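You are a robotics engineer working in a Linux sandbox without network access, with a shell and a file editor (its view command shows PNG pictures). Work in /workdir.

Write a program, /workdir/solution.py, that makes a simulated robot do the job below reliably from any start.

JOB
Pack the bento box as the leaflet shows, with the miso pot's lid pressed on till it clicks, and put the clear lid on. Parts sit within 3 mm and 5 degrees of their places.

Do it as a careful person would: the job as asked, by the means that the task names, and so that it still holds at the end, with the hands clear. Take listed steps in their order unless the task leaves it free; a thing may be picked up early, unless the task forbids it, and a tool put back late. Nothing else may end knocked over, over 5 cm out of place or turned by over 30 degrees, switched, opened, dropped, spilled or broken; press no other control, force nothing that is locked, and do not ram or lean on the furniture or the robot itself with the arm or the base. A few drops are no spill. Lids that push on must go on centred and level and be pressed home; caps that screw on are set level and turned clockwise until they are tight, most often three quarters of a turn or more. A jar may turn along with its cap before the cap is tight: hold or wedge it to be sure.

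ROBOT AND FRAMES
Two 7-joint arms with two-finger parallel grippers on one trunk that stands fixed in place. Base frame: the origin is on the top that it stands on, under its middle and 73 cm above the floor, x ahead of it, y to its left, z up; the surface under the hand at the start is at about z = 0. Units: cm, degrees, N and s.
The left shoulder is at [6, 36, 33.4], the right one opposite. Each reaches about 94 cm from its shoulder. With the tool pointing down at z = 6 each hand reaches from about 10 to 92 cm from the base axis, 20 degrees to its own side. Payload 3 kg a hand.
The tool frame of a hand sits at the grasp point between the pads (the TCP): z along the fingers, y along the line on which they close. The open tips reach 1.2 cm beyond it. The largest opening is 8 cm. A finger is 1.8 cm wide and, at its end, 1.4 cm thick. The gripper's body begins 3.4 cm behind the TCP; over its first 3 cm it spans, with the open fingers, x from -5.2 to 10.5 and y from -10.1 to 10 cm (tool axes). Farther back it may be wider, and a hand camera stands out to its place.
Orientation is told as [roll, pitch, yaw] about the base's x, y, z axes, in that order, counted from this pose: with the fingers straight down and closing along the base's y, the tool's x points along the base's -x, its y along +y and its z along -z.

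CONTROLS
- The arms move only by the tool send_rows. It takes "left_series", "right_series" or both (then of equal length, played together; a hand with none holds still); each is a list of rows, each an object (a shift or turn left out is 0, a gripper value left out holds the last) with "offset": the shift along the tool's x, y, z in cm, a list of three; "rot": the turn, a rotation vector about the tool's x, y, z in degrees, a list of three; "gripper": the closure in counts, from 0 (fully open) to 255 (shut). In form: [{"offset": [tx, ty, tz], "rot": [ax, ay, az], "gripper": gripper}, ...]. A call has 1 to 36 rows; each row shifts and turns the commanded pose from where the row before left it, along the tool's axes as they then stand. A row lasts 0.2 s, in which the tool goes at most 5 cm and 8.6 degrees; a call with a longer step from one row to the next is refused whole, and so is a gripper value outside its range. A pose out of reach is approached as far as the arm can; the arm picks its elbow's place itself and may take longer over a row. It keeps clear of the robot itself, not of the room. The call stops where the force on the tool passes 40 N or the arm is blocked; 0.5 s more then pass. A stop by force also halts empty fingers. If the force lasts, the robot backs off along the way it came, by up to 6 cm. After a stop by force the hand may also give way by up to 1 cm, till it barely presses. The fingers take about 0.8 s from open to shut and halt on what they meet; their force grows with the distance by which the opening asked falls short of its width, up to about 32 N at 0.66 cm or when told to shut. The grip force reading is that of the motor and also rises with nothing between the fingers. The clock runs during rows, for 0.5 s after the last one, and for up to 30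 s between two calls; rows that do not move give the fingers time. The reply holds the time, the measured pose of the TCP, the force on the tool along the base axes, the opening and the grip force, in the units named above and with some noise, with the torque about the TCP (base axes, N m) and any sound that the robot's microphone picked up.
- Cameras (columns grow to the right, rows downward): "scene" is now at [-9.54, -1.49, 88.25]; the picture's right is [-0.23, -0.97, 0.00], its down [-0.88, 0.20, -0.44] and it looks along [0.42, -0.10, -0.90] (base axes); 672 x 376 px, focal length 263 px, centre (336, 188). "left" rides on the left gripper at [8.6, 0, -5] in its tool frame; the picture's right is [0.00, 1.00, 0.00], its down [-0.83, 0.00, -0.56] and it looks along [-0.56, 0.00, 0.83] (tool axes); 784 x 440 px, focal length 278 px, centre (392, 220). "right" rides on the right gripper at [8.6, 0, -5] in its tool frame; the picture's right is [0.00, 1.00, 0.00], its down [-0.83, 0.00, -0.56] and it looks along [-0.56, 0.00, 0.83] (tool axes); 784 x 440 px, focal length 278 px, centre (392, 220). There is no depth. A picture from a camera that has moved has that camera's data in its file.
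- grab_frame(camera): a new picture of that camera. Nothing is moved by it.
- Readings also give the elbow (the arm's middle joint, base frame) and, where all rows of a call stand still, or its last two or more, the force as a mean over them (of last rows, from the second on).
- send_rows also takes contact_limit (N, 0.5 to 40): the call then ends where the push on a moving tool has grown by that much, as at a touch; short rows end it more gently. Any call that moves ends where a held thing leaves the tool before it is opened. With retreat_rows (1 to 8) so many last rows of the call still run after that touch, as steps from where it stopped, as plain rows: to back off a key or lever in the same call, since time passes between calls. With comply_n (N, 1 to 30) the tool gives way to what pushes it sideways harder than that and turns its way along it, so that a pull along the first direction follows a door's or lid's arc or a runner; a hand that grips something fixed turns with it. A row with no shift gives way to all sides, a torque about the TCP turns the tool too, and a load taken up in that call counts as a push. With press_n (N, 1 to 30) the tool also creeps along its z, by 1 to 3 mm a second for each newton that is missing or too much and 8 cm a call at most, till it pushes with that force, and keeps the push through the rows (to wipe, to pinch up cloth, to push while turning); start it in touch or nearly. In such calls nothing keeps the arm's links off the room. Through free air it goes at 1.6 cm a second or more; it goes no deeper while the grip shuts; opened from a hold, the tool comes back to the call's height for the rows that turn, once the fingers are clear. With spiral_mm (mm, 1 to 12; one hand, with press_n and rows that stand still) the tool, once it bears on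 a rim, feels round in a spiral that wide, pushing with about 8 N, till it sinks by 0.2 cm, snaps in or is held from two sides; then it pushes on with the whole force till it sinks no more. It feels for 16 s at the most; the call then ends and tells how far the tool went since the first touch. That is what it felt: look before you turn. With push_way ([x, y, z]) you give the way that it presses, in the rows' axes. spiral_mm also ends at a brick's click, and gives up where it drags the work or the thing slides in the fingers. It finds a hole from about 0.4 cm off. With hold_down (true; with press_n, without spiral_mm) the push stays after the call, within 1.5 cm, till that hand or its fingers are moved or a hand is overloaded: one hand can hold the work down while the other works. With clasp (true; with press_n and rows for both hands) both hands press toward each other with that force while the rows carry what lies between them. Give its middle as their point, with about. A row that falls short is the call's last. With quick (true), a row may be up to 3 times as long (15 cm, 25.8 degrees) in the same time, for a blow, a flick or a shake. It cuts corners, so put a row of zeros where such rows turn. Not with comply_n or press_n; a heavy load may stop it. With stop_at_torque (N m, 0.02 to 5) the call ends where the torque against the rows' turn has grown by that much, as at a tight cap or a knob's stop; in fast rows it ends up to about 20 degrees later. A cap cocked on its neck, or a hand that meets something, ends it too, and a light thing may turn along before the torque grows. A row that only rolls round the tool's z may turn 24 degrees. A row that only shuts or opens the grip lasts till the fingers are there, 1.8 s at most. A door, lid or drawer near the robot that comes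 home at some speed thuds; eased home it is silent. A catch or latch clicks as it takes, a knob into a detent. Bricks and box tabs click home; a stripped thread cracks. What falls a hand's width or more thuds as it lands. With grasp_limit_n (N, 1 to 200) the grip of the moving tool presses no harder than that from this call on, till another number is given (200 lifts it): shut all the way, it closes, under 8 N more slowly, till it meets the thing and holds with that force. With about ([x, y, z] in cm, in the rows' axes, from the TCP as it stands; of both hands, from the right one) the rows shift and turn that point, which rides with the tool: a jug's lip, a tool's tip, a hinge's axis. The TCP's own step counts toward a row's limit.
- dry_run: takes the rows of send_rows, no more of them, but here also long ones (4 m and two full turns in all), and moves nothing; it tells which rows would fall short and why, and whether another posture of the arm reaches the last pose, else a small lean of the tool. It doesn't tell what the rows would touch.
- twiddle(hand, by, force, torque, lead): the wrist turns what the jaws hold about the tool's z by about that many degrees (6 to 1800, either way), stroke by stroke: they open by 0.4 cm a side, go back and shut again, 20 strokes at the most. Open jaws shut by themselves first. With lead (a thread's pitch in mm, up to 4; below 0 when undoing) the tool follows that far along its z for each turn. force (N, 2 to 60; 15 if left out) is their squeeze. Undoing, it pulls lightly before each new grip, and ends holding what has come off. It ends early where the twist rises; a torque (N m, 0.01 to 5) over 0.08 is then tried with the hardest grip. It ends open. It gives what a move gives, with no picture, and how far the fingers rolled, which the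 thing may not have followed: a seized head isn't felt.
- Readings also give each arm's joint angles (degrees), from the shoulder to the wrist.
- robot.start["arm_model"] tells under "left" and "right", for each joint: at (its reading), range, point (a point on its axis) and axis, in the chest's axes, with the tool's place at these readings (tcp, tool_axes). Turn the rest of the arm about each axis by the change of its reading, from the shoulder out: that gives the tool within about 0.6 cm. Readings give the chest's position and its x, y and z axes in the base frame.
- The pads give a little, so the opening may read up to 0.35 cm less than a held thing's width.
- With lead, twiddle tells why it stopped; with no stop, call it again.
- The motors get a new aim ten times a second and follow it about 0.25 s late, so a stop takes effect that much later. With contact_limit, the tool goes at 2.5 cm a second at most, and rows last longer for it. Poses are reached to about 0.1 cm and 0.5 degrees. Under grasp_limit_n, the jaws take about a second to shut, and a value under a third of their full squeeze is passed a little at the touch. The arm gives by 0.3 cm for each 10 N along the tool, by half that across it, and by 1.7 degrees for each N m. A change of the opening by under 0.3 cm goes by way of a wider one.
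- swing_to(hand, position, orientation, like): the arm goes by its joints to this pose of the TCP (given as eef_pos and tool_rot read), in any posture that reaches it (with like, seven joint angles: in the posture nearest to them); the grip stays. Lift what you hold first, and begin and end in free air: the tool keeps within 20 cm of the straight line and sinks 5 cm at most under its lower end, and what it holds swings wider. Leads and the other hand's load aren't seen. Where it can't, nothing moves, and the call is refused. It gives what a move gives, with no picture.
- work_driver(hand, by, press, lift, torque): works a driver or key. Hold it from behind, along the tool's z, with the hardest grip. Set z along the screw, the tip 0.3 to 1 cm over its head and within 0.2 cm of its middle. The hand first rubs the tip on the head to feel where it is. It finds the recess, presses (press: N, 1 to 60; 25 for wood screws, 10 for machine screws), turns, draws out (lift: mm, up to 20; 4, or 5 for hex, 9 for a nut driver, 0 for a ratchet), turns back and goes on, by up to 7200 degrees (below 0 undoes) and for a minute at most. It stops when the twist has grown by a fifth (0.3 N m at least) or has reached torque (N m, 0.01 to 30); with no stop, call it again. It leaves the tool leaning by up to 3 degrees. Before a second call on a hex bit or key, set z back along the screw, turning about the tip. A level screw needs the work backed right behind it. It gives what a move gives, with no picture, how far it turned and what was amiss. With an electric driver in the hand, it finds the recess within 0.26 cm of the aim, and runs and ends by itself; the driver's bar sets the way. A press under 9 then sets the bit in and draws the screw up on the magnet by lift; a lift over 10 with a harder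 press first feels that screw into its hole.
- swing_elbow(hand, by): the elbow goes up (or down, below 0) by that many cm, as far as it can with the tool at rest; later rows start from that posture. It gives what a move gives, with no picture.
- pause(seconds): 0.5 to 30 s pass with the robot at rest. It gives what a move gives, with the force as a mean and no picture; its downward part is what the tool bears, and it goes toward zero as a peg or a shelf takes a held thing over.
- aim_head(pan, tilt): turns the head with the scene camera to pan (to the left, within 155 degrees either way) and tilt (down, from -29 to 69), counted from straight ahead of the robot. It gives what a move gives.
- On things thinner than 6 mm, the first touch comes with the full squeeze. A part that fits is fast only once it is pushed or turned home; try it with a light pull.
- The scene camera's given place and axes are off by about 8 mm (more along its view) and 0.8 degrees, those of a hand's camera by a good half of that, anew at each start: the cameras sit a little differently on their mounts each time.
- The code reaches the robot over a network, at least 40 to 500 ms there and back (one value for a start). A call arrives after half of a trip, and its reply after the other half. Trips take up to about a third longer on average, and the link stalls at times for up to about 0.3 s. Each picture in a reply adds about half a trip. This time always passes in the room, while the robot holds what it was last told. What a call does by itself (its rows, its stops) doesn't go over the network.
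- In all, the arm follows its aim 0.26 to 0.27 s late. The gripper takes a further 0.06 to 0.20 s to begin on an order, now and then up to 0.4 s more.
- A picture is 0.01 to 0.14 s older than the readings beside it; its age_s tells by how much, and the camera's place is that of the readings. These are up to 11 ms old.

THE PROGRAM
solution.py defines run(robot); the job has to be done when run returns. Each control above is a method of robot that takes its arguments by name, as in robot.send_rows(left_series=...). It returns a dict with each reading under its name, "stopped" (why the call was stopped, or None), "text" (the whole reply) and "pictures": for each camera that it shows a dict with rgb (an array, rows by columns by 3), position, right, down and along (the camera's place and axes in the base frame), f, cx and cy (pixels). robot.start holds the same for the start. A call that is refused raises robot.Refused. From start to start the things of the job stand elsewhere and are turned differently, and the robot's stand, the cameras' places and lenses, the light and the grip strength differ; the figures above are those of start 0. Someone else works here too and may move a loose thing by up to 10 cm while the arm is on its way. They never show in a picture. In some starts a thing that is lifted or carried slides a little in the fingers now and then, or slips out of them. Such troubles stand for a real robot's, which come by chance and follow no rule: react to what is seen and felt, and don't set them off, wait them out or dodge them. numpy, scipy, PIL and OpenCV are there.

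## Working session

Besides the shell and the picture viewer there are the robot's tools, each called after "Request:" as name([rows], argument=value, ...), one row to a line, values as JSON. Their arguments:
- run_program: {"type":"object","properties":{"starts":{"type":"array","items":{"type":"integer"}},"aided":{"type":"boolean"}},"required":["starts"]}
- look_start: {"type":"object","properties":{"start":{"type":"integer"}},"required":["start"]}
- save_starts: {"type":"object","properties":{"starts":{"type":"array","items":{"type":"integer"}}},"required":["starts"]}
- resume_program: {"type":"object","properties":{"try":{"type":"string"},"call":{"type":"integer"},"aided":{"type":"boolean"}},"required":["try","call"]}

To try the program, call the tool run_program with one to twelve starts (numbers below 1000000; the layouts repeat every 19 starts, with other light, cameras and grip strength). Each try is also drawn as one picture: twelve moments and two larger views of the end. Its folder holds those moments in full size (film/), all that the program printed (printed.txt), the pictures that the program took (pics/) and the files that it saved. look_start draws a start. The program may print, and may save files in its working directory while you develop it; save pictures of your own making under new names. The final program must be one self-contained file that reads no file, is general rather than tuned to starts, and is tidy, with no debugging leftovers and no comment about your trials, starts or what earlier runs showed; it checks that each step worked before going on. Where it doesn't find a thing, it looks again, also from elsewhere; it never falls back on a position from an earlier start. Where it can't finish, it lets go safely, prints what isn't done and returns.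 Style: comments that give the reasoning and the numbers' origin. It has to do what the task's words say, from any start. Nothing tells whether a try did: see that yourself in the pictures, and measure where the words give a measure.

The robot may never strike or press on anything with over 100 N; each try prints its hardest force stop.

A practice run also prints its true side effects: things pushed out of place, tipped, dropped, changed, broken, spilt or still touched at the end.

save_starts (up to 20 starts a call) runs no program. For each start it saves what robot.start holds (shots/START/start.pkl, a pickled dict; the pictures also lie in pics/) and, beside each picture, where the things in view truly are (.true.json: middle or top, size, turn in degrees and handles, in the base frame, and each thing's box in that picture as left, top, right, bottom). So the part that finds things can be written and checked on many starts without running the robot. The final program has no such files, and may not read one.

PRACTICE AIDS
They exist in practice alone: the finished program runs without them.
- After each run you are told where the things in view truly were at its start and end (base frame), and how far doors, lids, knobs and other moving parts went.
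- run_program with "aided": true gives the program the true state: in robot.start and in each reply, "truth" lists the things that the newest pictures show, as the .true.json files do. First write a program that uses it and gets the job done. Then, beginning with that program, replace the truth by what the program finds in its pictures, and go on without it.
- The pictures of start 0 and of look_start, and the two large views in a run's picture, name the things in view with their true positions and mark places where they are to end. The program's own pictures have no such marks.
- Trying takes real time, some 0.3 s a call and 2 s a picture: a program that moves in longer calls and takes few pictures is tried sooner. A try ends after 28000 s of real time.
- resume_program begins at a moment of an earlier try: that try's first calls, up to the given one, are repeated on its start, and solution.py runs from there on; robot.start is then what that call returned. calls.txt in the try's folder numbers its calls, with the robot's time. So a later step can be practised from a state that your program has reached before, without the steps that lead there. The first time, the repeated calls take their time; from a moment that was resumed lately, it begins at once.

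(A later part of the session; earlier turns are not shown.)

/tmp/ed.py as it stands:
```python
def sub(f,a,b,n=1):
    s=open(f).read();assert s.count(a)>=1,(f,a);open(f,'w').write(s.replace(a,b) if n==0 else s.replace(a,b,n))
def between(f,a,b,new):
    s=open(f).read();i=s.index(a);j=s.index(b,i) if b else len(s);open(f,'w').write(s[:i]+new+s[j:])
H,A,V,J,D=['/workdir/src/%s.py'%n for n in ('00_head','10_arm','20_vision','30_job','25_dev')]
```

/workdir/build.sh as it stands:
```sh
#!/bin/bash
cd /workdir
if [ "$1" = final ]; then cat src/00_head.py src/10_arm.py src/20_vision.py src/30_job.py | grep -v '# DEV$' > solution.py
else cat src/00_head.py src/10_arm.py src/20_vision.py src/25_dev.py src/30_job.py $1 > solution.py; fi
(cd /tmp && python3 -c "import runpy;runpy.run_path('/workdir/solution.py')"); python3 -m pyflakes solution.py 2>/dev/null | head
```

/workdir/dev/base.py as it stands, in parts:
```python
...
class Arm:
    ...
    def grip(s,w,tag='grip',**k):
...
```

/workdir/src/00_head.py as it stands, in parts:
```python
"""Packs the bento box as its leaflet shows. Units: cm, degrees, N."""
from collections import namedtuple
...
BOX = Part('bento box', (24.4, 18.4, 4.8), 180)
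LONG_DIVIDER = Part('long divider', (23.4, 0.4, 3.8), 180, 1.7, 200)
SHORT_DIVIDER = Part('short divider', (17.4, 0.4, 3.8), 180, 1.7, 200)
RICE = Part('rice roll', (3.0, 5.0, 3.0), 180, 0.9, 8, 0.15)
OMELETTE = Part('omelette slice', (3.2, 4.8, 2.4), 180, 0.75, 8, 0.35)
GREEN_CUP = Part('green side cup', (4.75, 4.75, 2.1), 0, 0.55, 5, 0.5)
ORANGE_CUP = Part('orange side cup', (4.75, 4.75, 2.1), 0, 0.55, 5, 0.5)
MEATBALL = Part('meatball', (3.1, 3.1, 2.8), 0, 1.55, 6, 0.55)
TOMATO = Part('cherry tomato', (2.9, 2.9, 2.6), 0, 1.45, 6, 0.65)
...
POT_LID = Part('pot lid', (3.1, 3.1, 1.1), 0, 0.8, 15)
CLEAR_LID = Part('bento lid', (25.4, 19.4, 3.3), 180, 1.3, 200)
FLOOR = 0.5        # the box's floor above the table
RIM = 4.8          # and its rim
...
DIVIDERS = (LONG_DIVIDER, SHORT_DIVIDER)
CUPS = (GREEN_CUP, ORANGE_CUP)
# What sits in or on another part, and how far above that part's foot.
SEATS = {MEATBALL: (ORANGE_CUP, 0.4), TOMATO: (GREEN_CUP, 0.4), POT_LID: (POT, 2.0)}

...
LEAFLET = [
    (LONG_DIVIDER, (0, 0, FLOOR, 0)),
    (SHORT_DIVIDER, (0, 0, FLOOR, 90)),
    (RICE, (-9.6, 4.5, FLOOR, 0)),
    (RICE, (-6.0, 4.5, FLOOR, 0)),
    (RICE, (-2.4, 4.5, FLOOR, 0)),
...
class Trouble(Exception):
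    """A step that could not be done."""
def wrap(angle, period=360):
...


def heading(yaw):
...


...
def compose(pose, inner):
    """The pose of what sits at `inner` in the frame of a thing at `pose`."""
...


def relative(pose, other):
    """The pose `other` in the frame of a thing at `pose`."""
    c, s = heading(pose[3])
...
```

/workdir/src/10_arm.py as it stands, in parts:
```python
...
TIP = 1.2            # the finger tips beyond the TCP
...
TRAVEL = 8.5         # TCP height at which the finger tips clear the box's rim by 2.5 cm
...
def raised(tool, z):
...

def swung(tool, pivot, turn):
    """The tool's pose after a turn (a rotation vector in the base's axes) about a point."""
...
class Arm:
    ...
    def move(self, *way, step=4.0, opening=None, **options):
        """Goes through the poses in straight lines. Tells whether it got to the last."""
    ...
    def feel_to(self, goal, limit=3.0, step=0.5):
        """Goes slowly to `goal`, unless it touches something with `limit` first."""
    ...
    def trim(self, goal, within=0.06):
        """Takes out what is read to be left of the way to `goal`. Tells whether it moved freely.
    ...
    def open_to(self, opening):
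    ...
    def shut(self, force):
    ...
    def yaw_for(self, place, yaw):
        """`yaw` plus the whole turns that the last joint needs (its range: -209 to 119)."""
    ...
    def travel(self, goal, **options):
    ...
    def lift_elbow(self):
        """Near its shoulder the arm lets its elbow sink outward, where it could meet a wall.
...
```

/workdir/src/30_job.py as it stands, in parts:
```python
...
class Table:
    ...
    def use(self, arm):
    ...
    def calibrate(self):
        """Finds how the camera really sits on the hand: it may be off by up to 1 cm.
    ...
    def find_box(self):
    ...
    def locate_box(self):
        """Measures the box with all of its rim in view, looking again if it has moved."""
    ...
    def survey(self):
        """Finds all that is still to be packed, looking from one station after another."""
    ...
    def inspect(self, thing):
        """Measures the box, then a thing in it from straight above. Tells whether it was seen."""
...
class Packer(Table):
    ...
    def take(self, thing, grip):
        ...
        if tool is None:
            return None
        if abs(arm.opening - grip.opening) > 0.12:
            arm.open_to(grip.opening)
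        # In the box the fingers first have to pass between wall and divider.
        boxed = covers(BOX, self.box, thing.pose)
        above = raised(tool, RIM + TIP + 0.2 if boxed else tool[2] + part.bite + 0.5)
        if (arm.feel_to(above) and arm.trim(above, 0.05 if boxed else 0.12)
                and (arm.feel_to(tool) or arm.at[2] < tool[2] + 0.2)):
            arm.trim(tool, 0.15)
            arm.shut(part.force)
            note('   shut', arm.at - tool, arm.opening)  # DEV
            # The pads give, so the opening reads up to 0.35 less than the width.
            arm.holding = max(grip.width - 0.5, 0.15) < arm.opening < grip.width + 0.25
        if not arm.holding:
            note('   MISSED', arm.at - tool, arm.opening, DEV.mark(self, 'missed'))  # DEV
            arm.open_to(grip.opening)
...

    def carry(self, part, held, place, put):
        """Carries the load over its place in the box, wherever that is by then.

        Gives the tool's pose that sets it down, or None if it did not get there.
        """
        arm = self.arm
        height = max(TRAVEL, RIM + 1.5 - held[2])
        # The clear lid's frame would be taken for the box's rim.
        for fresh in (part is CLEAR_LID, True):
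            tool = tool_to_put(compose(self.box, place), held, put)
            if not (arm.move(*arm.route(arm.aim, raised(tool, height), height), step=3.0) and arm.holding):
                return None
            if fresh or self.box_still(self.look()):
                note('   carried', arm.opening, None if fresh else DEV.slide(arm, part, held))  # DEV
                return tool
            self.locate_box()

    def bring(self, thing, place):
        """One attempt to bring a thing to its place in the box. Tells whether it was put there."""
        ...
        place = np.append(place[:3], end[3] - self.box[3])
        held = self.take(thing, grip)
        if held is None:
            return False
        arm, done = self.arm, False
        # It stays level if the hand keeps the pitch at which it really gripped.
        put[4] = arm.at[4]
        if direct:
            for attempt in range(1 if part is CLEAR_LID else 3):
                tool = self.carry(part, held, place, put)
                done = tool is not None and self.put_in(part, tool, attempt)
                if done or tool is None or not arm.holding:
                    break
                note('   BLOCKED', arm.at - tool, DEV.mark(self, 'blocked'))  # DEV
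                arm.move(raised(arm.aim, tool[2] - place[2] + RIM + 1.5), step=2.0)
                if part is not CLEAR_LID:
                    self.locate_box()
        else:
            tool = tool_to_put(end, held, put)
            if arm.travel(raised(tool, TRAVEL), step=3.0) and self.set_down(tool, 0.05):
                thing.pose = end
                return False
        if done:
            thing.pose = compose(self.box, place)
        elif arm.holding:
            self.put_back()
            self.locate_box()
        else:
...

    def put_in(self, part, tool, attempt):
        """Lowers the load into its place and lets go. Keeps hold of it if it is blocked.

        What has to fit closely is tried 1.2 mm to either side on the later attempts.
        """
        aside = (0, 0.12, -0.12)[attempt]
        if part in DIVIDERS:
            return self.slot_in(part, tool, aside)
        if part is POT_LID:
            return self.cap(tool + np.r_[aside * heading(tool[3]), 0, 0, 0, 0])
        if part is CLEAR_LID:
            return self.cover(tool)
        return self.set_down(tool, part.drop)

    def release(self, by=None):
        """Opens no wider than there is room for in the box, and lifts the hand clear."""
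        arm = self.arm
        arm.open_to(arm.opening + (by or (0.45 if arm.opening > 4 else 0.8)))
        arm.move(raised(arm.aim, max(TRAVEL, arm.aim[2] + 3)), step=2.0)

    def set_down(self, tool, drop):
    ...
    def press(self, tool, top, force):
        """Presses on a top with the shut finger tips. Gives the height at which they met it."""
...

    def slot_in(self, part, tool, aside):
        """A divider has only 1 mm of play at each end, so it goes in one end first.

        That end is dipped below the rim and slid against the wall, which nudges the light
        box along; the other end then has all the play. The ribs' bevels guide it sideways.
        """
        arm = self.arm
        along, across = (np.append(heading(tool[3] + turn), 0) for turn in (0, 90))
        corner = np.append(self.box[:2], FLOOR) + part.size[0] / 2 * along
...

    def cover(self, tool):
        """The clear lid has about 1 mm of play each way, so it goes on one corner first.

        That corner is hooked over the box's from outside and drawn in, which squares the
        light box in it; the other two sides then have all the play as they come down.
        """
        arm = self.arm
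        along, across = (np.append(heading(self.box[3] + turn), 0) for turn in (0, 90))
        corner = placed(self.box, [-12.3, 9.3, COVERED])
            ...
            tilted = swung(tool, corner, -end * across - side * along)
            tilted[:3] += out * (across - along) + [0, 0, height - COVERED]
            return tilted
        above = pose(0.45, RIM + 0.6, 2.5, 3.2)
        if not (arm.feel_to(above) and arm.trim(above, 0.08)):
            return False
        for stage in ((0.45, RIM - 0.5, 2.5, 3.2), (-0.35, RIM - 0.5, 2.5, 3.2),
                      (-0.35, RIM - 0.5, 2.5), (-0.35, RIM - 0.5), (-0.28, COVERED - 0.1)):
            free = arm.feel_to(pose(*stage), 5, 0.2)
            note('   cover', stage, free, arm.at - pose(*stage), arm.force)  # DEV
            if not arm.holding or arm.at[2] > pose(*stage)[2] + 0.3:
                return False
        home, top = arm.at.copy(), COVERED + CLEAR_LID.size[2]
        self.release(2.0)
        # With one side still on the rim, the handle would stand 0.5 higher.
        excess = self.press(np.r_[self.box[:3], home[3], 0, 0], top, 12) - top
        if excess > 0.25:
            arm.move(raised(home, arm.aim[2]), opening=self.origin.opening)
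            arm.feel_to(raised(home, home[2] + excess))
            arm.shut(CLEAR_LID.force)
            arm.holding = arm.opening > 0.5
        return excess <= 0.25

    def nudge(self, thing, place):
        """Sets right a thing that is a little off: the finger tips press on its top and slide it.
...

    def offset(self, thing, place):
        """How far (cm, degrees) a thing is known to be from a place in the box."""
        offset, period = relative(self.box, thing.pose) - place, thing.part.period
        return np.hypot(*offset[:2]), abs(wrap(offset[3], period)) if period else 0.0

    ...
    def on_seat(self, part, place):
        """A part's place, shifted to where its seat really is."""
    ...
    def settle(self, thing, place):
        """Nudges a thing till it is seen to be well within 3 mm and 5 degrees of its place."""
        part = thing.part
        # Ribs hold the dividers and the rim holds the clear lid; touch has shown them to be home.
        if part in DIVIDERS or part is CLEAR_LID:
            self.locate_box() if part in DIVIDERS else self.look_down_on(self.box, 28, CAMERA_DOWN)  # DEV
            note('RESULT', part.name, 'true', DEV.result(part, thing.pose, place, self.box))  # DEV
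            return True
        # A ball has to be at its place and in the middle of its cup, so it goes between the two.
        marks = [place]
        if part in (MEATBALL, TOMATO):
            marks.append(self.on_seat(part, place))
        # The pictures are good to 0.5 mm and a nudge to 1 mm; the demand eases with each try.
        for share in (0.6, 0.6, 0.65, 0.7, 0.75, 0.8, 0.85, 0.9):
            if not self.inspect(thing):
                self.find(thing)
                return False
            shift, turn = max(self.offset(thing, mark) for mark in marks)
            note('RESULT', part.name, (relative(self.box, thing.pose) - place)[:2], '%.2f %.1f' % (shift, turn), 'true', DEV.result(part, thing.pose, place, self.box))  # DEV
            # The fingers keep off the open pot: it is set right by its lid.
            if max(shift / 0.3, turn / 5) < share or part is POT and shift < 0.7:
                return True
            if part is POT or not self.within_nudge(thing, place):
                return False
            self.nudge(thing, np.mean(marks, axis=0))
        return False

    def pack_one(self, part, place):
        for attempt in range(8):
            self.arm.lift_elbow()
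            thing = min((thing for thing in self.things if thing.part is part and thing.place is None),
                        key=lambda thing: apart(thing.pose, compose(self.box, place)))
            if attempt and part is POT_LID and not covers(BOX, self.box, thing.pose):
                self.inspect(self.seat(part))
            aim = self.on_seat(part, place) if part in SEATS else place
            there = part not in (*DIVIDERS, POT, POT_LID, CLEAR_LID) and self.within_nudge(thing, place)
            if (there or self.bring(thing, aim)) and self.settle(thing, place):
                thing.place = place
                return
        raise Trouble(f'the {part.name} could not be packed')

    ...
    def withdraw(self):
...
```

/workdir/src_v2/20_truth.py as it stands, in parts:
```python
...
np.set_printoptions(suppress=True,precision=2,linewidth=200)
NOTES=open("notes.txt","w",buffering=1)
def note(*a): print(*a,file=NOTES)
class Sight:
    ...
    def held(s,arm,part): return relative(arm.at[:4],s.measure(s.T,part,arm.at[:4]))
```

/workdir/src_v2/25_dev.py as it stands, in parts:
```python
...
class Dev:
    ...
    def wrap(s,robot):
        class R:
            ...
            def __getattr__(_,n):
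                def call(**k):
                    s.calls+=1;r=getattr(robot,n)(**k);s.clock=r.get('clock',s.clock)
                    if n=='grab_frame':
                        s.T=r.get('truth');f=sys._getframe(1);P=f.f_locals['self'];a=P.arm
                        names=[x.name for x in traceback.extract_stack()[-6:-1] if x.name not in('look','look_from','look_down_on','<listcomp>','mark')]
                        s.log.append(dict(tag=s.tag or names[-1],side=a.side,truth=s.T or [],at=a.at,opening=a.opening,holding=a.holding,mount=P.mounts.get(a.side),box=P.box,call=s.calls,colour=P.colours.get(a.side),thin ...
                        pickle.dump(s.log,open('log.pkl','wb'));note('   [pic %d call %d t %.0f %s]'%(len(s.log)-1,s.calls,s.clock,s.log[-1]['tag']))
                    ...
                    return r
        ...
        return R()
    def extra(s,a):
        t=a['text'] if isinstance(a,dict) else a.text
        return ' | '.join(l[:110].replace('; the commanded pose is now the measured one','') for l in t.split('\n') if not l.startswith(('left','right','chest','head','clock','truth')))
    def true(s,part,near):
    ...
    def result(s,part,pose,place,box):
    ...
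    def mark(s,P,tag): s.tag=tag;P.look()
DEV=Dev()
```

```bash
cd /workdir; cat > /tmp/e4.py <<'E'
exec(open('/tmp/ed.py').read())
sub(D,"""                    if n=='grab_frame':
""","""                    try:
                        fr=[x.name for x in traceback.extract_stack()[-8:-1] if x.name not in('_send','move','<listcomp>','<genexpr>')][-3:];me=sys._getframe(1).f_locals.get('self');me=me if isinstance(me,Arm) else me.arm;sd=me.side
                        if n=='dry_run': print(s.calls,n,sd,'/'.join(fr),r['text'][:600].replace('\\n',' | '),file=TRACE)
                        elif n!='grab_frame':
                            at=np.r_[r[sd+'_eef_pos'],r[sd+'_tool_rot'][::-1]];e=at-me.aim;e[3]=wrap(e[3])
                            print(s.calls,'t%.0f'%s.clock,n[:5],sd[0],'/'.join(fr),'n%d'%len(k.get(sd+'_series',[])),'at',at.round(1),'e',e,'o%.2f'%r[sd+'_opening'],'F',np.round(r[sd+'_wrist_force'],1),'J',np.round(r[sd+'_joint angles']).astype(int),s.extra(r,300),file=TRACE)
                    except Exception as x: print(s.calls,n,'trace failed',repr(x),file=TRACE)
                    if n=='grab_frame':
""")
sub(D,"NOTES=open","TRACE=open('trace.txt','w',buffering=1)\nNOTES=open")
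sub(D,"def extra(s,a):","def extra(s,a,n=110):")
sub(D,"l[:110]","l[:n]")
sub(D,"'clock','truth'","'clock','truth','stops so far'")
sub(H,"180, 0.9, 8, 0.15)","180, 0.9, 8, 0.25)")
sub(H,"180, 0.75, 8, 0.35)","180, 0.75, 8, 0.45)")
sub(J,"(0.45 if arm.opening > 4 else 0.8)","(0.38 if arm.opening > 4 else 0.8)")
sub(J,"and (arm.feel_to(tool) or arm.at[2] < tool[2] + 0.2)):","and (arm.feel_to(tool) or arm.at[2] < tool[2] + 0.2 or arm.feel_to(tool))):")
# gentle lift
sub(J,"""        height = max(TRAVEL, RIM + 1.5 - held[2])
""","""        height = RIM + (4.0 if part is CLEAR_LID else 1.3) - held[2]
        if not self.lift(height):
            return None
""")
sub(J,"height), step=3.0) and arm.holding):","height), step=1.5) and arm.holding):")
sub(J,"    def carry(",'''    def lift(self, height):
        """Raises the load gently and straight up, so that it doesn't swing in the light grip."""
        arm = self.arm
        return arm.move(raised(arm.aim, height), step=0.5) and arm.holding

    def carry(''')
sub(J,"if arm.travel(raised(tool, TRAVEL), step=3.0) and self.set_down(tool, 0.05):","if (self.lift(TRAVEL) and arm.travel(raised(tool, TRAVEL), step=1.5)\n                    and self.set_down(tool, 0.05)):")
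between(J,"            for attempt in range(1 if part is CLEAR_LID else 3):","                if done or tool is None",'''            for _ in range(1 if part is CLEAR_LID else 2):
                tool = self.carry(part, held, place, put)
                done = tool is not None and self.put_in(part, tool)
''')
between(J,"    def put_in(","    def release",'''    def put_in(self, part, tool):
        """Lowers the load into its place and lets go. Keeps hold of it if it is blocked."""
        if part in DIVIDERS:
            return self.slot_in(part, tool)
        if part is POT_LID:
            return self.cap(tool)
        if part is CLEAR_LID:
            return self.cover(tool)
        return self.set_down(tool, part.drop)

''')
between(J,"    def slot_in(","    def cover(",'''    def slot_in(self, part, tool):
        """A divider has only 1 mm of play at each end, so it goes in one end first.

        That end is dipped below the rim and slid against the wall, which nudges the light
        box along; the other end then has all the play. The gap between the ribs is felt for.
        """
        arm = self.arm
        along, across = (np.append(heading(tool[3] + turn), 0) for turn in (0, 90))
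        corner = np.append(self.box[:2], FLOOR) + part.size[0] / 2 * along

        def pose(slide, height, tilt=0.0, aside=0.0):
            tilted = swung(tool, corner, tilt * across)
            tilted[:3] += slide * along + aside * across + [0, 0, height - FLOOR]
            return tilted

        def reach(goal):
            # A push of over 3 N on an end would turn the divider in the fingers.
            free = arm.feel_to(goal, 2.2, 0.3) or arm.feel_to(goal, 2.2, 0.3)
            note('   slot', free, (arm.at - goal)[:3] @ np.array([along, across, [0, 0, 1]]).T, '%.2f' % (arm.at - goal)[3])  # DEV
            return arm.holding and abs(arm.at[2] - goal[2]) < 0.25
        above, dipped = pose(-0.27, RIM + 0.9, 4), RIM - 0.4
        if not (reach(above) and arm.trim(above, 0.05) and reach(pose(-0.27, dipped, 4))
                and reach(pose(0.22, dipped, 4)) and reach(pose(0.22, dipped))):
            return False
        # The short one is held right above the long one, which the finger tips must not reach.
        lowest = FLOOR if part is LONG_DIVIDER else FLOOR + part.bite + 0.15
        for aside in (0, 0.1, -0.1, 0.2, -0.2):
            note('   aside', aside)  # DEV
            if aside:
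                reach(pose(0.14, dipped + 0.1, 0, aside))
                arm.trim(pose(0.14, dipped + 0.1, 0, aside), 0.05)
            if reach(pose(0.14, lowest + 0.7, 0, aside)):
                arm.feel_to(pose(0.14, lowest, 0, aside), 2.2, 0.3)
                self.release()
                top = FLOOR + part.size[2]
                if self.press(arm.at, top, 6) > top + 0.3:
                    raise Trouble(f'the {part.name} has jammed')
                return True
        return False

    def cap(self, tool):
        """Feels for where the pot's lid sinks over the neck, and presses it till it clicks.

        On top of the neck it stands 0.6 too high, over it 0.15. The neck's
        rounded edge guides it from 1.5 mm off, hence the spacing of the tries.
        """
        arm, clicks = self.arm, self.arm.clicks
        rings = ((0, 0), *product([0.22], (0, 180, 60, 240, 120, 300)), *product([0.42], range(30, 390, 40)))
        for radius, turn in rings:
            spot = tool + np.r_[radius * heading(tool[3] + turn), 0, 0, 0, 0]
            above = raised(spot, tool[2] + 1.2)
            if not (arm.feel_to(above) and arm.trim(above, 0.045) and arm.holding):
                return False
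            arm.feel_to(raised(spot, tool[2] - 0.2), 6, 0.15)
            note('   lid touch', radius, turn, arm.at - tool, arm.clicks, arm.force)  # DEV
            if arm.clicks > clicks or arm.at[2] < tool[2] + 0.25:
                break
            arm.move(raised(arm.aim, above[2]), step=0.5)
        else:
            return False
        self.release()
        top = FLOOR + SEATS[POT_LID][1] + POT_LID.size[2]
        for force in (18, 32):
            self.press(spot, top, force)
            if arm.clicks > clicks:
                return True
        return False

''')
sub(J,"free = arm.feel_to(pose(*stage), 5, 0.2)","free = arm.feel_to(pose(*stage), 5, 0.15)")
sub(J,"return excess <= 0.25","return abs(excess) <= 0.25")
sub(J,"    def offset(",'''    def shift_ball(self, thing, place):
        """A ball only rocks when its top is dragged, so it is pinched just above its cup's rim."""
        arm, goal = self.arm, compose(self.box, place)
        yaw = arm.yaw_for(goal, self.box[3] + 90 + 90 * arm.sign)
        tool = np.r_[thing.pose[:2], FLOOR + GREEN_CUP.size[2] + TIP, yaw, 0, 0]
        arm.travel(raised(tool, TRAVEL), opening=3.9)
        near = raised(tool, tool[2] + 0.4)
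        if arm.feel_to(near) and arm.trim(near) and not arm.feel_to(raised(tool, tool[2] - 0.4), 2, 0.15):
            note('   PINCH', thing.part.name, relative(self.box, goal)[:2] - relative(self.box, thing.pose)[:2], 'touch', arm.at - tool)  # DEV
            arm.shut(self.pinch)
            # The fingers have centred it; along them it is where it was seen.
            ahead = heading(yaw) * ((thing.pose[:2] - arm.at[:2]) @ heading(yaw))
            end = np.r_[goal[:2] - ahead, arm.at[2] + self.pinch_lift, tool[3:]]
            opening = arm.opening  # DEV
            arm.move(raised(arm.aim, arm.aim[2] + self.pinch_lift), step=0.1)
            arm.feel_to(end, step=0.1)
            arm.trim(end)
            note('   pinched', opening, arm.opening, arm.at - end)  # DEV
            thing.pose = goal
        arm.open_to(3.9)
        arm.move(raised(arm.aim, arm.aim[2] + 1.2), raised(arm.aim, TRAVEL), step=1.0)

    pinch, pinch_lift = 4, 0.2

    def offset(''')
sub(J,"            self.nudge(thing, np.mean(marks, axis=0))","            (self.shift_ball if part in BALLS else self.nudge)(thing, np.mean(marks, axis=0))")
sub(J,"        if part in (MEATBALL, TOMATO):\n            marks","        if part in BALLS:\n            marks")
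sub(H,"CUPS = (GREEN_CUP, ORANGE_CUP)\n","CUPS = (GREEN_CUP, ORANGE_CUP)\nBALLS = (TOMATO, MEATBALL)\n")
sub(J,"            aim = self.on_seat(part, place) if part in SEATS else place\n","            aim = self.on_seat(part, place) if part in SEATS else place\n            if part in BALLS:\n                aim = (aim + place) / 2\n")
E
python3 /tmp/e4.py
cat > /tmp/exp.py <<'E'
def run(robot):
    robot=DEV.wrap(robot);P=Packer(robot)
    b=[t for t in robot.start['truth'] if t['name']=='bento box'][0]['centre']
    start={(31,-9):0,(29,-3):9,(31,-5):2,(26,-4):5,(30,-2):6,(28,-3):8}[round(b[0]),round(b[1])]
    P.use(P.arms['right']);P.find_box();P.calibrate();P.survey()
    L=[(a,np.array(b,float)) for a,b in LEAFLET]
    if start in (0,9):
        lift=P.lift
        def lift2(h):
            DEV.mark(P,'gripped');note('TILT',DEV.true(CLEAR_LID,P.arm.at))
            r=lift(h);DEV.mark(P,'lifted');note('TILT',DEV.true(CLEAR_LID,P.arm.at));return r
        P.lift=lift2
        put=P.put_in
        def put2(*a):
            DEV.mark(P,'arrived');note('TILT',DEV.true(CLEAR_LID,P.arm.at),DEV.true(BOX,P.arm.at));return put(*a)
        P.put_in=put2
        P.use(P.arms['left']);P.locate_box()
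        try: P.pack_one(*L[-1])
        except Trouble as t: note('TROUBLE',str(t))
        P.withdraw();return
    P.pack_one(*L[7]);P.pack_one(*L[8])
    rng=np.random.default_rng(start)
    for k in (9,10):
        part,place=L[k];t=[t for t in P.things if t.part is part][0]
        if start in (2,5): object.__setattr__(part,'bite',part.bite-.28);object.__setattr__(part,'drop',part.drop-.33)
        for _ in range(4):
            P.arm.lift_elbow();t=[t for t in P.things if t.part is part][0]
            if P.bring(t,place): break
        t.place=place;cup=P.seat(part)
        def rep(tag,goal):
            P.inspect(t);note(tag,part.name,'goal',goal[:2]-place[:2],'seen',(relative(P.box,t.pose)-place)[:2],'true',DEV.result(part,t.pose,place,P.box),'cup',DEV.result(cup.part,cup.pose,cup.place,P.box))
        rep('BALL put',place)
        for j in range(6):
            P.pinch,P.pinch_lift=[(4,.2),(8,.2),(4,.1)][j//2]
            goal=place.copy()
            if j%2==0: goal[:2]+=.35*heading(rng.uniform(0,360))
            P.shift_ball(t,goal);rep('BALL %s %s'%(P.pinch,P.pinch_lift),goal)
    P.pack_one(*L[13])
    seat=P.on_seat;off={2:(.3,0),5:(0,.3),6:(0,0),8:(-.15,-.1)}[start]
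    P.on_seat=lambda a,b:seat(a,b)+[*off,0,0]
    P.pack_one(*L[14]);P.withdraw()
E
./build.sh /tmp/exp.py; grep -h "   no " runs/021*/notes.txt | cut -c1-150 | head -20
```

```text
   no left [  24.01  -36.89    3.2  -182.98    0.      0.  ] [  32.31   -8.56    7.   -178.46    0.      0.  ] 12.33
```

Request:
run_program(starts=[0,9,2,5,6,8], aided=true)

```text
start 0: the program ran to its end; ended at 126 s after 86 calls; force stops 0; side effects: none; picture: runs/022_start0/film.png
truly, at the start (base frame, cm): bento box middle [30.8, -8.9, 2.4], turned -89.0 degrees; long divider middle [47.5, -44.8, 2.9], turned -118.0 degrees; short divider middle [44.4, -43.1, 2.9], turned -118.0 degrees; rice roll middle [29.2, 25.2, 2.3], turned -84.0 degrees; rice roll middle [29.9, 18.7, 2.3], turned -84.0 degrees; rice roll middle [30.7, 12.2, 2.3], turned -84.0 degrees; omelette slice middle [21.8, 17.8, 2.0], turned -84.0 degrees; omelette slice middle [22.5, 11.3, 2.0], turned -84.0 degrees; sushi roll middle [14.5, 17.0, 2.1], turned -84.0 degrees; sushi roll middle [15.3, 10.5, 2.1], turned -84.0 degrees; cherry tomato middle [13.8, 23.6, 2.1], turned -84.0 degrees; meatball middle [21.0, 24.4, 2.2], turned -84.0 degrees; green side cup middle [41.4, 9.5, 1.0], turned -74.0 degrees; orange side cup middle [44.4, -5.3, 1.0], turned -86.0 degrees; miso pot middle [41.5, -25.3, 1.3], turned -78.0 degrees; bento lid middle [23.9, -36.9, 1.7], turned -93.0 degrees
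truly, at the end (base frame, cm): bento box middle [30.8, -8.9, 2.4], turned -89.0 degrees; long divider middle [47.5, -44.8, 2.9], turned -118.0 degrees; short divider middle [44.4, -43.1, 2.9], turned -118.0 degrees; rice roll middle [29.2, 25.2, 2.3], turned -84.0 degrees; rice roll middle [29.9, 18.7, 2.3], turned -84.0 degrees; rice roll middle [30.7, 12.2, 2.3], turned -84.0 degrees; omelette slice middle [21.8, 17.8, 2.0], turned -84.0 degrees; omelette slice middle [22.5, 11.3, 2.0], turned -84.0 degrees; sushi roll middle [14.5, 17.0, 2.1], turned -84.0 degrees; sushi roll middle [15.3, 10.5, 2.1], turned -84.0 degrees; cherry tomato middle [13.8, 23.6, 2.1], turned -84.0 degrees; meatball middle [21.0, 24.4, 2.2], turned -84.0 degrees; orange side cup middle [44.4, -5.3, 1.0], turned -86.0 degrees; miso pot middle [41.5, -25.3, 1.3], turned -78.0 degrees; bento lid middle [23.9, -36.9, 1.7], turned -93.0 degrees; pot lid middle [46.0, -15.7, 0.6], turned 103.0 degrees

start 9: the program ran to its end; ended at 123 s after 77 calls; force stops 0; side effects: none; picture: runs/022_start9/film.png
truly, at the start (base frame, cm): bento box middle [29.4, -3.2, 2.4], turned -100.0 degrees; long divider middle [47.9, -37.8, 2.9], turned -64.0 degrees; short divider middle [44.7, -39.4, 2.9], turned -64.0 degrees; rice roll middle [41.3, 33.1, 2.3], turned -89.0 degrees; rice roll middle [41.4, 26.6, 2.3], turned -89.0 degrees; rice roll middle [41.5, 20.1, 2.3], turned -89.0 degrees; omelette slice middle [33.2, 26.5, 2.0], turned -89.0 degrees; omelette slice middle [33.3, 20.0, 2.0], turned -89.0 degrees; sushi roll middle [25.9, 26.4, 2.1], turned -89.0 degrees; sushi roll middle [26.0, 19.9, 2.1], turned -89.0 degrees; cherry tomato middle [25.8,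 33.1, 2.1], turned -89.0 degrees; meatball middle [33.1, 33.2, 2.2], turned -89.0 degrees; green side cup middle [47.0, 7.6, 1.0], turned -98.0 degrees; orange side cup middle [49.1, -1.9, 1.0], turned -93.0 degrees; miso pot middle [47.6, -7.8, 1.3], turned -94.0 degrees; bento lid middle [24.2, -33.9, 1.7], turned -93.0 degrees
truly, at the end (base frame, cm): bento box middle [29.4, -3.2, 2.4], turned -100.0 degrees; long divider middle [47.9, -37.8, 2.9], turned -64.0 degrees; short divider middle [44.7, -39.4, 2.9], turned -64.0 degrees; omelette slice middle [33.2, 26.5, 2.0], turned -89.0 degrees; sushi roll middle [25.9, 26.4, 2.1], turned -89.0 degrees; sushi roll middle [26.0, 19.9, 2.1], turned -89.0 degrees; cherry tomato middle [25.8, 33.1, 2.1], turned -89.0 degrees; meatball middle [33.1, 33.2, 2.2], turned -89.0 degrees; green side cup middle [47.0, 7.6, 1.0], turned -98.0 degrees; orange side cup middle [49.1, -1.9, 1.0], turned -93.0 degrees; miso pot middle [47.6, -7.8, 1.3], turned -94.0 degrees; bento lid middle [26.0, -39.5, 1.7], turned -95.0 degrees; pot lid middle [48.9, -17.3, 0.6], turned 99.0 degrees; divider stand middle [46.3, -38.6, 1.1], turned -64.0 degrees

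start 2: the program crashed; ended at 142 s after 86 calls; force stops 0; side effects: none; picture: runs/022_start2/film.png
truly, at the start (base frame, cm): bento box middle [31.4, -4.9, 2.4], turned -87.0 degrees; long divider middle [46.1, -37.3, 2.9], turned -102.0 degrees; short divider middle [42.6, -36.6, 2.9], turned -102.0 degrees; rice roll middle [31.3, 28.4, 2.3], turned -88.0 degrees; rice roll middle [31.5, 21.9, 2.3], turned -88.0 degrees; rice roll middle [31.7, 15.4, 2.3], turned -88.0 degrees; omelette slice middle [23.3, 21.7, 2.0], turned -88.0 degrees; omelette slice middle [23.5, 15.2, 2.0], turned -88.0 degrees; sushi roll middle [16.0, 21.4, 2.1], turned -88.0 degrees; sushi roll middle [16.2, 14.9, 2.1], turned -88.0 degrees; cherry tomato middle [15.8, 28.1, 2.1], turned -88.0 degrees; meatball middle [23.1, 28.4, 2.2], turned -88.0 degrees; green side cup middle [48.5, 7.6, 1.0], turned -66.0 degrees; orange side cup middle [49.9, -2.5, 1.0], turned -88.0 degrees; miso pot middle [45.9, -8.7, 1.3], turned -104.0 degrees; bento lid middle [27.7, -34.2, 1.7], turned -90.0 degrees
truly, at the end (base frame, cm): bento box middle [31.4, -4.9, 2.4], turned -87.0 degrees; rice roll middle [31.3, 28.4, 2.3], turned -88.0 degrees; rice roll middle [31.5, 21.9, 2.3], turned -88.0 degrees; omelette slice middle [23.3, 21.7, 2.0], turned -88.0 degrees; omelette slice middle [23.5, 15.2, 2.0], turned -88.0 degrees; sushi roll middle [16.0, 21.4, 2.1], turned -88.0 degrees; sushi roll middle [16.2, 14.9, 2.1], turned -88.0 degrees; cherry tomato middle [15.8, 28.1, 2.1], turned -88.0 degrees; meatball middle [23.1, 28.4, 2.2], turned -88.0 degrees; green side cup middle [36.0, -8.0, 1.5], turned 27.0 degrees; orange side cup middle [36.2, -13.3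, 1.5], turned 4.0 degrees; bento lid middle [27.7, -34.2, 1.7], turned -90.0 degrees; prep board middle [24.0, 22.2, 0.4], turned -88.0 degrees
Traceback (most recent call last):
  File "solution.py", line 1774, in run
    if P.bring(t,place): break
       ~~~~~~~^^^^^^^^^
  File "solution.py", line 1420, in bring
    held = self.take(thing, grip)
  File "solution.py", line 1359, in take
    tool = self.sight(thing, grip)
  File "solution.py", line 1349, in sight
    seen = self.see(view, thing)
  File "solution.py", line 1162, in see
    pose, sureness = self.measure(view, part, thing.pose)
                     ~~~~~~~~~~~~^^^^^^^^^^^^^^^^^^^^^^^^
  File "solution.py", line 1055, in measure
    pose, agreement = fit(view, part, pose, (0, 1, 3) if part.period == 180 else (0, 1))
                      ~~~^^^^^^^^^^^^^^^^^^^^^^^^^^^^^^^^^^^^^^^^^^^^^^^^^^^^^^^^^^^^^^^
  File "solution.py", line 721, in fit
    pose, free, look = np.array(pose, float), list(free), LOOKS[part]
                                                          ~~~~~^^^^^^
KeyError: Part(name='meatball', size=(3.1, 3.1, 2.8), period=0, bite=1.27, force=6, drop=0.22000000000000003)

start 5: the program crashed; ended at 111 s after 65 calls; force stops 0; side effects: none; picture: runs/022_start5/film.png
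truly, at the start (base frame, cm): bento box middle [26.1, -3.8, 2.4], turned -98.0 degrees; long divider middle [51.3, -34.8, 2.9], turned -81.0 degrees; short divider middle [47.7, -35.4, 2.9], turned -81.0 degrees; rice roll middle [33.4, 32.9, 2.3], turned -83.0 degrees; rice roll middle [34.1, 26.5, 2.3], turned -83.0 degrees; rice roll middle [34.9, 20.0, 2.3], turned -83.0 degrees; omelette slice middle [26.0, 25.5, 2.0], turned -83.0 degrees; omelette slice middle [26.8, 19.0, 2.0], turned -83.0 degrees; sushi roll middle [18.7, 24.6, 2.1], turned -83.0 degrees; sushi roll middle [19.5, 18.1, 2.1], turned -83.0 degrees; cherry tomato middle [17.9, 31.3, 2.1], turned -83.0 degrees; meatball middle [25.2, 32.1, 2.2], turned -83.0 degrees; green side cup middle [43.9, 8.4, 1.0], turned -115.0 degrees; orange side cup middle [41.9, -1.2, 1.0], turned -98.0 degrees; miso pot middle [43.3, -7.1, 1.3], turned -82.0 degrees; bento lid middle [26.5, -35.1, 1.7], turned -78.0 degrees
truly, at the end (base frame, cm): bento box middle [26.2, -3.8, 2.4], turned -98.0 degrees; rice roll middle [33.4, 32.9, 2.3], turned -83.0 degrees; rice roll middle [34.1, 26.5, 2.3], turned -83.0 degrees; omelette slice middle [26.0, 25.5, 2.0], turned -83.0 degrees; omelette slice middle [26.8, 19.0, 2.0], turned -83.0 degrees; sushi roll middle [18.7, 24.6, 2.1], turned -83.0 degrees; sushi roll middle [19.5, 18.1, 2.1], turned -83.0 degrees; cherry tomato middle [17.9, 31.3, 2.1], turned -83.0 degrees; meatball middle [25.2, 32.1, 2.2], turned -83.0 degrees; green side cup middle [30.2, -7.7, 1.5], turned -33.0 degrees; orange side cup middle [29.4, -13.2, 1.5], turned -16.0 degrees; bento lid middle [26.5, -35.1, 1.7], turned -78.0 degrees; prep board middle [26.6, 26.1, 0.4], turned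 -83.0 degrees; leaflet middle [60.5, 3.8, 13.3], turned -87.0 degrees
Traceback (most recent call last):
  File "solution.py", line 1774, in run
    if P.bring(t,place): break
       ~~~~~~~^^^^^^^^^
  File "solution.py", line 1420, in bring
    held = self.take(thing, grip)
  File "solution.py", line 1359, in take
    tool = self.sight(thing, grip)
  File "solution.py", line 1349, in sight
    seen = self.see(view, thing)
  File "solution.py", line 1162, in see
    pose, sureness = self.measure(view, part, thing.pose)
                     ~~~~~~~~~~~~^^^^^^^^^^^^^^^^^^^^^^^^
  File "solution.py", line 1055, in measure
    pose, agreement = fit(view, part, pose, (0, 1, 3) if part.period == 180 else (0, 1))
                      ~~~^^^^^^^^^^^^^^^^^^^^^^^^^^^^^^^^^^^^^^^^^^^^^^^^^^^^^^^^^^^^^^^
  File "solution.py", line 721, in fit
    pose, free, look = np.array(pose, float), list(free), LOOKS[part]
                                                          ~~~~~^^^^^^
KeyError: Part(name='meatball', size=(3.1, 3.1, 2.8), period=0, bite=1.27, force=6, drop=0.22000000000000003)

start 6: the program crashed; ended at 1409 s after 1101 calls; force stops 0; side effects: none; picture: runs/022_start6/film.png
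truly, at the start (base frame, cm): bento box middle [30.4, -2.0, 2.4], turned -86.0 degrees; long divider middle [54.0, -33.3, 2.9], turned -121.0 degrees; short divider middle [50.9, -31.5, 2.9], turned -121.0 degrees; rice roll middle [38.4, 34.1, 2.3], turned -76.0 degrees; rice roll middle [40.0, 27.8, 2.3], turned -76.0 degrees; rice roll middle [41.6, 21.5, 2.3], turned -76.0 degrees; omelette slice middle [32.1, 25.8, 2.0], turned -76.0 degrees; omelette slice middle [33.7, 19.5, 2.0], turned -76.0 degrees; sushi roll middle [25.0, 24.0, 2.1], turned -76.0 degrees; sushi roll middle [26.6, 17.7, 2.1], turned -76.0 degrees; cherry tomato middle [23.3, 30.4, 2.1], turned -76.0 degrees; meatball middle [30.4, 32.3, 2.2], turned -76.0 degrees; green side cup middle [45.3, 8.2, 1.0], turned -96.0 degrees; orange side cup middle [46.7, -2.8, 1.0], turned -92.0 degrees; miso pot middle [46.9, -8.8, 1.3], turned -77.0 degrees; bento lid middle [27.1, -31.8, 1.7], turned -111.0 degrees
truly, at the end (base frame, cm): bento box middle [30.5, -2.1, 2.4], turned -86.0 degrees; long divider middle [54.0, -33.3, 2.9], turned -121.0 degrees; short divider middle [50.9, -31.5, 2.9], turned -121.0 degrees; rice roll middle [38.4, 34.1, 2.3], turned -76.0 degrees; rice roll middle [40.0, 27.8, 2.3], turned -76.0 degrees; rice roll middle [41.6, 21.5, 2.3], turned -76.0 degrees; omelette slice middle [32.1, 25.8, 2.0], turned -76.0 degrees; omelette slice middle [33.7, 19.5, 2.0], turned -76.0 degrees; sushi roll middle [25.0, 24.0, 2.1], turned -76.0 degrees; sushi roll middle [26.6, 17.7, 2.1], turned -76.0 degrees; cherry tomato middle [35.1, -5.0, 2.2], turned -125.0 degrees; meatball middle [35.6, -10.7, 2.2], turned -52.0 degrees; green side cup middle [34.6, -5.0, 1.5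], turned -5.0 degrees; orange side cup middle [35.8, -10.4, 1.5], turned 5.0 degrees; miso pot middle [25.1, -12.9, 1.8], turned 16.0 degrees; bento lid middle [27.1, -31.8, 1.7], turned -111.0 degrees
Traceback (most recent call last):
  File "solution.py", line 1787, in run
    P.pack_one(*L[14]);P.withdraw()
    ~~~~~~~~~~^^^^^^^^
  File "solution.py", line 1707, in pack_one
    raise Trouble(f'the {part.name} could not be packed')
<run_path>.Trouble: the pot lid could not be packed

start 8: the program ran to its end; ended at 520 s after 338 calls; force stops 0; side effects: none; picture: runs/022_start8/film.png
truly, at the start (base frame, cm): bento box middle [27.6, -3.3, 2.4], turned -88.0 degrees; long divider middle [50.1, -37.2, 2.9], turned -87.0 degrees; short divider middle [46.5, -37.4, 2.9], turned -87.0 degrees; rice roll middle [38.2, 29.8, 2.3], turned -99.0 degrees; rice roll middle [37.2, 23.4, 2.3], turned -99.0 degrees; rice roll middle [36.2, 17.0, 2.3], turned -99.0 degrees; omelette slice middle [29.1, 24.7, 2.0], turned -99.0 degrees; omelette slice middle [28.1, 18.3, 2.0], turned -99.0 degrees; sushi roll middle [21.9, 25.8, 2.1], turned -99.0 degrees; sushi roll middle [20.8, 19.4, 2.1], turned -99.0 degrees; cherry tomato middle [22.9, 32.4, 2.1], turned -99.0 degrees; meatball middle [30.1, 31.3, 2.2], turned -99.0 degrees; green side cup middle [42.8, 7.2, 1.0], turned -77.0 degrees; orange side cup middle [42.9, -1.3, 1.0], turned -112.0 degrees; miso pot middle [48.7, -10.6, 1.3], turned -73.0 degrees; bento lid middle [30.0, -35.8, 1.7], turned -99.0 degrees
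truly, at the end (base frame, cm): bento box middle [28.2, -3.4, 2.4], turned -87.0 degrees; long divider middle [50.1, -37.2, 2.9], turned -87.0 degrees; short divider middle [46.5, -37.4, 2.9], turned -87.0 degrees; rice roll middle [38.2, 29.8, 2.3], turned -99.0 degrees; rice roll middle [37.2, 23.4, 2.3], turned -99.0 degrees; rice roll middle [36.2, 17.0, 2.3], turned -99.0 degrees; omelette slice middle [29.1, 24.7, 2.0], turned -99.0 degrees; omelette slice middle [28.1, 18.3, 2.0], turned -99.0 degrees; sushi roll middle [21.9, 25.8, 2.1], turned -99.0 degrees; sushi roll middle [20.8, 19.4, 2.1], turned -99.0 degrees; cherry tomato middle [33.0, -6.5, 2.2], turned -159.0 degrees; meatball middle [33.1, -11.9, 2.2], turned -93.0 degrees; green side cup middle [33.0, -6.4, 1.5], turned 18.0 degrees; orange side cup middle [33.2, -11.9, 1.5], turned -21.0 degrees; bento lid middle [30.0, -35.8, 1.7], turned -99.0 degrees; pot lid middle [24.2, -13.1, 3.1], turned 12.0 degrees
```

```bash
cd /workdir; for s in 0 9; do echo == $s; grep -A60 "calibrated left" runs/022_start$s/notes.txt | grep -v "\[pic\|  box" | cut -c1-230 | head -24; done; awk '/bring|sight|take|plan|choose/' runs/022_start0/trace.txt | head -14 | cut -c1-520
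```

```text
== 0
calibrated left [ 0.29 -0.27 -0.12 -0.36 -0.65  0.38] [ 30.92  -8.89   0.   -88.84] 0.70
BRING bento lid [ 24.02 -37.     0.   -92.9 ] left [  24.02  -37.      3.2  -182.9     0.      0.  ] 8.00 put [  30.89   -8.84    7.   -178.81    0.      0.  ] True 17.30
   see bento lid [ 24.02 -36.9    0.   -93.07] 0.69 err [ 0.12  0.    0.   -0.07]
   hover [-0.04 -0.03  0.    0.04] 0.90
   MISSED [  4.71   3.59  11.05 160.57  30.     0.  ] 8.00
   FIND bento lid [ 24.02 -36.87   0.   -93.03] 0.65 err [ 0.12  0.03  0.   -0.03]
   no left [  24.02  -36.87    3.2  -183.03    0.      0.  ] [  30.95   -8.9     7.   -178.85    0.      0.  ] 12.34
TROUBLE the box is not to be found
== 9
calibrated left [-0.03 -0.14  0.1  -0.21 -0.27  0.58] [ 29.32  -3.29   0.   -99.89] 0.84
BRING bento lid [ 24.1  -33.98   0.   -92.93] left [  24.1   -33.98    3.2  -182.93    0.      0.  ] 8.00 put [  29.3    -3.3     7.   -189.94    0.      0.  ] True 1.90
   see bento lid [ 24.18 -34.07   0.   -93.05] 0.71 err [-0.02 -0.17  0.   -0.05]
   hover [-0.01  0.01  0.    0.14] 0.85
   MISSED [ 2.87  1.14  7.35 91.85 17.3   0.  ] 8.00
   FIND bento lid [ 25.89 -39.61   0.   -95.18] 0.99 err [-0.11 -0.11  0.   -0.18]
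TROUBLE the box is not to be found
48 dry_run left plan/choose/can_follow every row is in reach
49 t93 send_ l sight/look_from/travel n31 at [ 27.3 -33.4  15.   -2.8  33.8   0. ] e [ 0.15 -0.01 -0.05  0.1  -0.2   0.  ] o8.00 F [-0.4 -0.1  0.2] J [60 56  9 60 22 81 56] 
51 t95 send_ l take/sight/travel n33 at [ 28.7 -33.4  14.3 -21.1  30.5   0. ] e [  4.72   3.48   6.51 161.97  30.5    0.  ] o8.00 F [-0.2  1.1  0. ] J [ 63  75  10  26  12 101  46] 
53 t96 send_ l bring/take/feel_to n26 at [ 28.7 -33.3  14.2 -22.5  30.    0. ] e [  4.71   3.59   9.25 160.57  30.     0.  ] o8.00 F [-0.1 -0.1  0.2] J [ 63  74  10  26  12 101  45] 
55 t97 send_ l bring/take/open_to n1 at [ 28.7 -33.3  14.2 -22.5  30.    0. ] e [0.01 0.   0.   0.   0.   0.  ] o8.00 F [-0.3 -0.3  0.2] J [ 63  74  10  26  12 101  45] 
56 t98 send_ l pack_one/bring/take n3 at [ 28.6 -33.3   8.6 -22.5  30.1   0.1] e [-0.15  0.04  0.14  0.    0.1   0.1 ] o8.00 F [0.6 1.  0.7] J [63 79 10 26 11 97 44] 
61 dry_run left plan/choose/can_follow left hand would fall short: row 5 (row 5: the arm would meet the other arm; short by 1.2 cm and 0.0 degrees; another posture of the arm reaches the last pose)
62 t106 send_ l choose/use/park n22 at [ 28.9 -34.1  22.5   0.   24.1   0.3] e [-13.1  -80.1  -19.49   0.    24.1    0.3 ] o8.00 F [-0.9 -0.1  0. ] J [58 50 14 60 12 80 65] 
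```

```bash
cd /workdir; for s in 6 8; do echo == $s; grep -E "BALL|PINCH|pinched" runs/022_start$s/notes.txt | sed -E 's/ +/ /g; s/cherry //' | cut -c1-175 | grep -E "BALL|pinched" | sed -E 's/ 0\. +0\. *\]/]/g; s/top [0-9.]+//g; s/(pinched [0-9.]+ [0-9.]+).*/\1/' | tr '\n' ' ' | sed 's/ pinched/\npinched/g; s/BALL put/\nPUT/g'; echo; done
```

```text
== 6

PUT meatball goal [0. 0.] seen [-0.15 -0.05] true [-0.07 0.03] tilt 0  cup [-0.08 -0.07] tilt 0  
pinched 2.88 2.88 BALL 4 0.2 meatball goal [-0.34 -0.08] seen [-0.46 -0.35] true [-0.4 -0.25 -0.4 0. ] tilt 10  cup [-0.07 0.13] tilt 0  
pinched 2.81 2.79 BALL 4 0.2 meatball goal [0. 0.] seen [0.13 0.3 ] true [0.15 0.3] tilt 0  cup [-0.07 0.02] tilt 0  
pinched 2.86 2.86 BALL 8 0.2 meatball goal [-0.19 0.29] seen [-0.22 0.28] true [-0.15 0.33] tilt 0  cup [-0.08 -0.07] tilt 0  
pinched 2.84 2.84 BALL 8 0.2 meatball goal [0. 0.] seen [-0.09 -0.15] true [-0.08 -0.07 -0.4 0. ] tilt 10  cup [-0.07 0.03] tilt 0  
pinched 2.83 2.83 BALL 4 0.1 meatball goal [-0.24 0.26] seen [-0.17 0.31] true [-0.15 0.33] tilt 0  cup [-0.07 0.02] tilt 0  
pinched 2.77 2.30 BALL 4 0.1 meatball goal [0. 0.] seen [0.11 0.04] true [ 0.24 0.1 -0.8 0. ] tilt 26  cup [-0.06 0.22] tilt 0  
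PUT tomato goal [0. 0.] seen [ 0.02 -0.04] true [-0.09 -0.01] tilt 0  cup [-0.19 -0.] tilt 0  
pinched 2.58 2.58 BALL 4 0.2 tomato goal [-0.25 0.25] seen [-0.26 0.17] true [-0.37 0.21] tilt 0  cup [-0.16 0.3] tilt 0  
pinched 2.55 2.53 BALL 4 0.2 tomato goal [0. 0.] seen [ 0.12 -0.01] true [-0.08 0.09] tilt 0  cup [-0.27 0.31] tilt 0  
pinched 2.52 0.00 BALL 8 0.2 tomato goal [ 0.35 -0.03] seen [-0.14 -0.13] true [-0.19 -0.] tilt 0  cup [-0.36 0.41] tilt 0  
pinched 2.49 0.88 BALL 8 0.2 tomato goal [0. 0.] seen [-0.18 -2.52] true [-0.25 -2.4] tilt 0  cup [-0.32 -1.9] tilt 0  
pinched 2.58 2.52 BALL 4 0.1 tomato goal [-0.24 -0.26] seen [-0.21 -0.74] true [-0.23 -0.7 -0.1 0. ] tilt 2  cup [-0.27 -1.2] tilt 0  
pinched 2.56 2.56 BALL 4 0.1 tomato goal [0. 0.] seen [-0.08 -0.07] true [-0.09 -0.01] tilt 0  cup [-0.13 -0.61] tilt 0  
== 8

PUT meatball goal [0. 0.] seen [ 0.18 -0.54] true [ 0.21 -0.65 -0.8 0. ] tilt 26  cup [ 0.22 -0.35] tilt 0  
pinched 2.84 2.84 BALL 4 0.2 meatball goal [-0.16 0.31] seen [-0.13 0.14] true [-0.06 0.07 -0.8 0. ] tilt 26  cup [ 0.04 -0.04] tilt 0  
pinched 2.84 2.84 BALL 4 0.2 meatball goal [0. 0.] seen [-0.04 0.05] true [ 0.04 -0.04 -0.8 0. ] tilt 26  cup [ 0.04 -0.04] tilt 0  
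pinched 2.78 1.89 BALL 8 0.2 meatball goal [ 0.35 -0.03] seen [0.14 0.08] true [ 0.14 -0.04 -0.8 0. ] tilt 26  cup [0.04 0.06] tilt 0  
pinched 2.73 1.74 BALL 8 0.2 meatball goal [0. 0.] seen [0.15 0.04] true [ 0.14 -0.05 -0.8 0. ] tilt 26  cup [ 0.04 -0.04] tilt 0  
pinched 2.83 2.83 BALL 4 0.1 meatball goal [-0.15 0.32] seen [-0.24 0.38] true [-0.25 0.27 -0.9 0. ] tilt 27  cup [-0.06 0.06] tilt 0  
pinched 2.77 2.77 BALL 4 0.1 meatball goal [0. 0.] seen [-0.02 -0. ] true [ 0.04 -0.14 -0.8 0. ] tilt 26  cup [0.05 0.05] tilt 0  
PUT tomato goal [0. 0.] seen [0.04 0.15] true [0.04 0.13] tilt 0  cup [ 0.13 -0.17] tilt 0  
pinched 2.48 2.34 BALL 4 0.2 tomato goal [ 0.08 -0.34] seen [ 0.12 -0.3 ] true [ 0.12 -0.37] tilt 0  cup [ 0.21 -0.58] tilt 0  
pinched 2.48 2.12 BALL 4 0.2 tomato goal [0. 0.] seen [ 0.08 -0.07] true [ 0.04 -0.07] tilt 0  cup [ 0.1 -0.67] tilt 0  
pinched 2.41 1.52 BALL 8 0.2 tomato goal [ 0.24 -0.26] seen [0.04 0.16] true [-0.05 0.14] tilt 0  cup [ 0.02 -0.37] tilt 0  
pinched 2.48 1.76 BALL 8 0.2 tomato goal [0. 0.] seen [0.03 0.27] true [0.05 0.23] tilt 0  cup [ 0.02 -0.27] tilt 0  
pinched 2.49 2.01 BALL 4 0.1 tomato goal [-0.27 0.22] seen [-0.11 0.38] true [-0.14 0.34] tilt 0  cup [-0.07 -0.06] tilt 0  
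pinched 2.67 2.67 BALL 4 0.1 tomato goal [0. 0.] seen [0.03 0.13] true [0.05 0.13] tilt 0  cup [-0.05 0.14] tilt 0  
```

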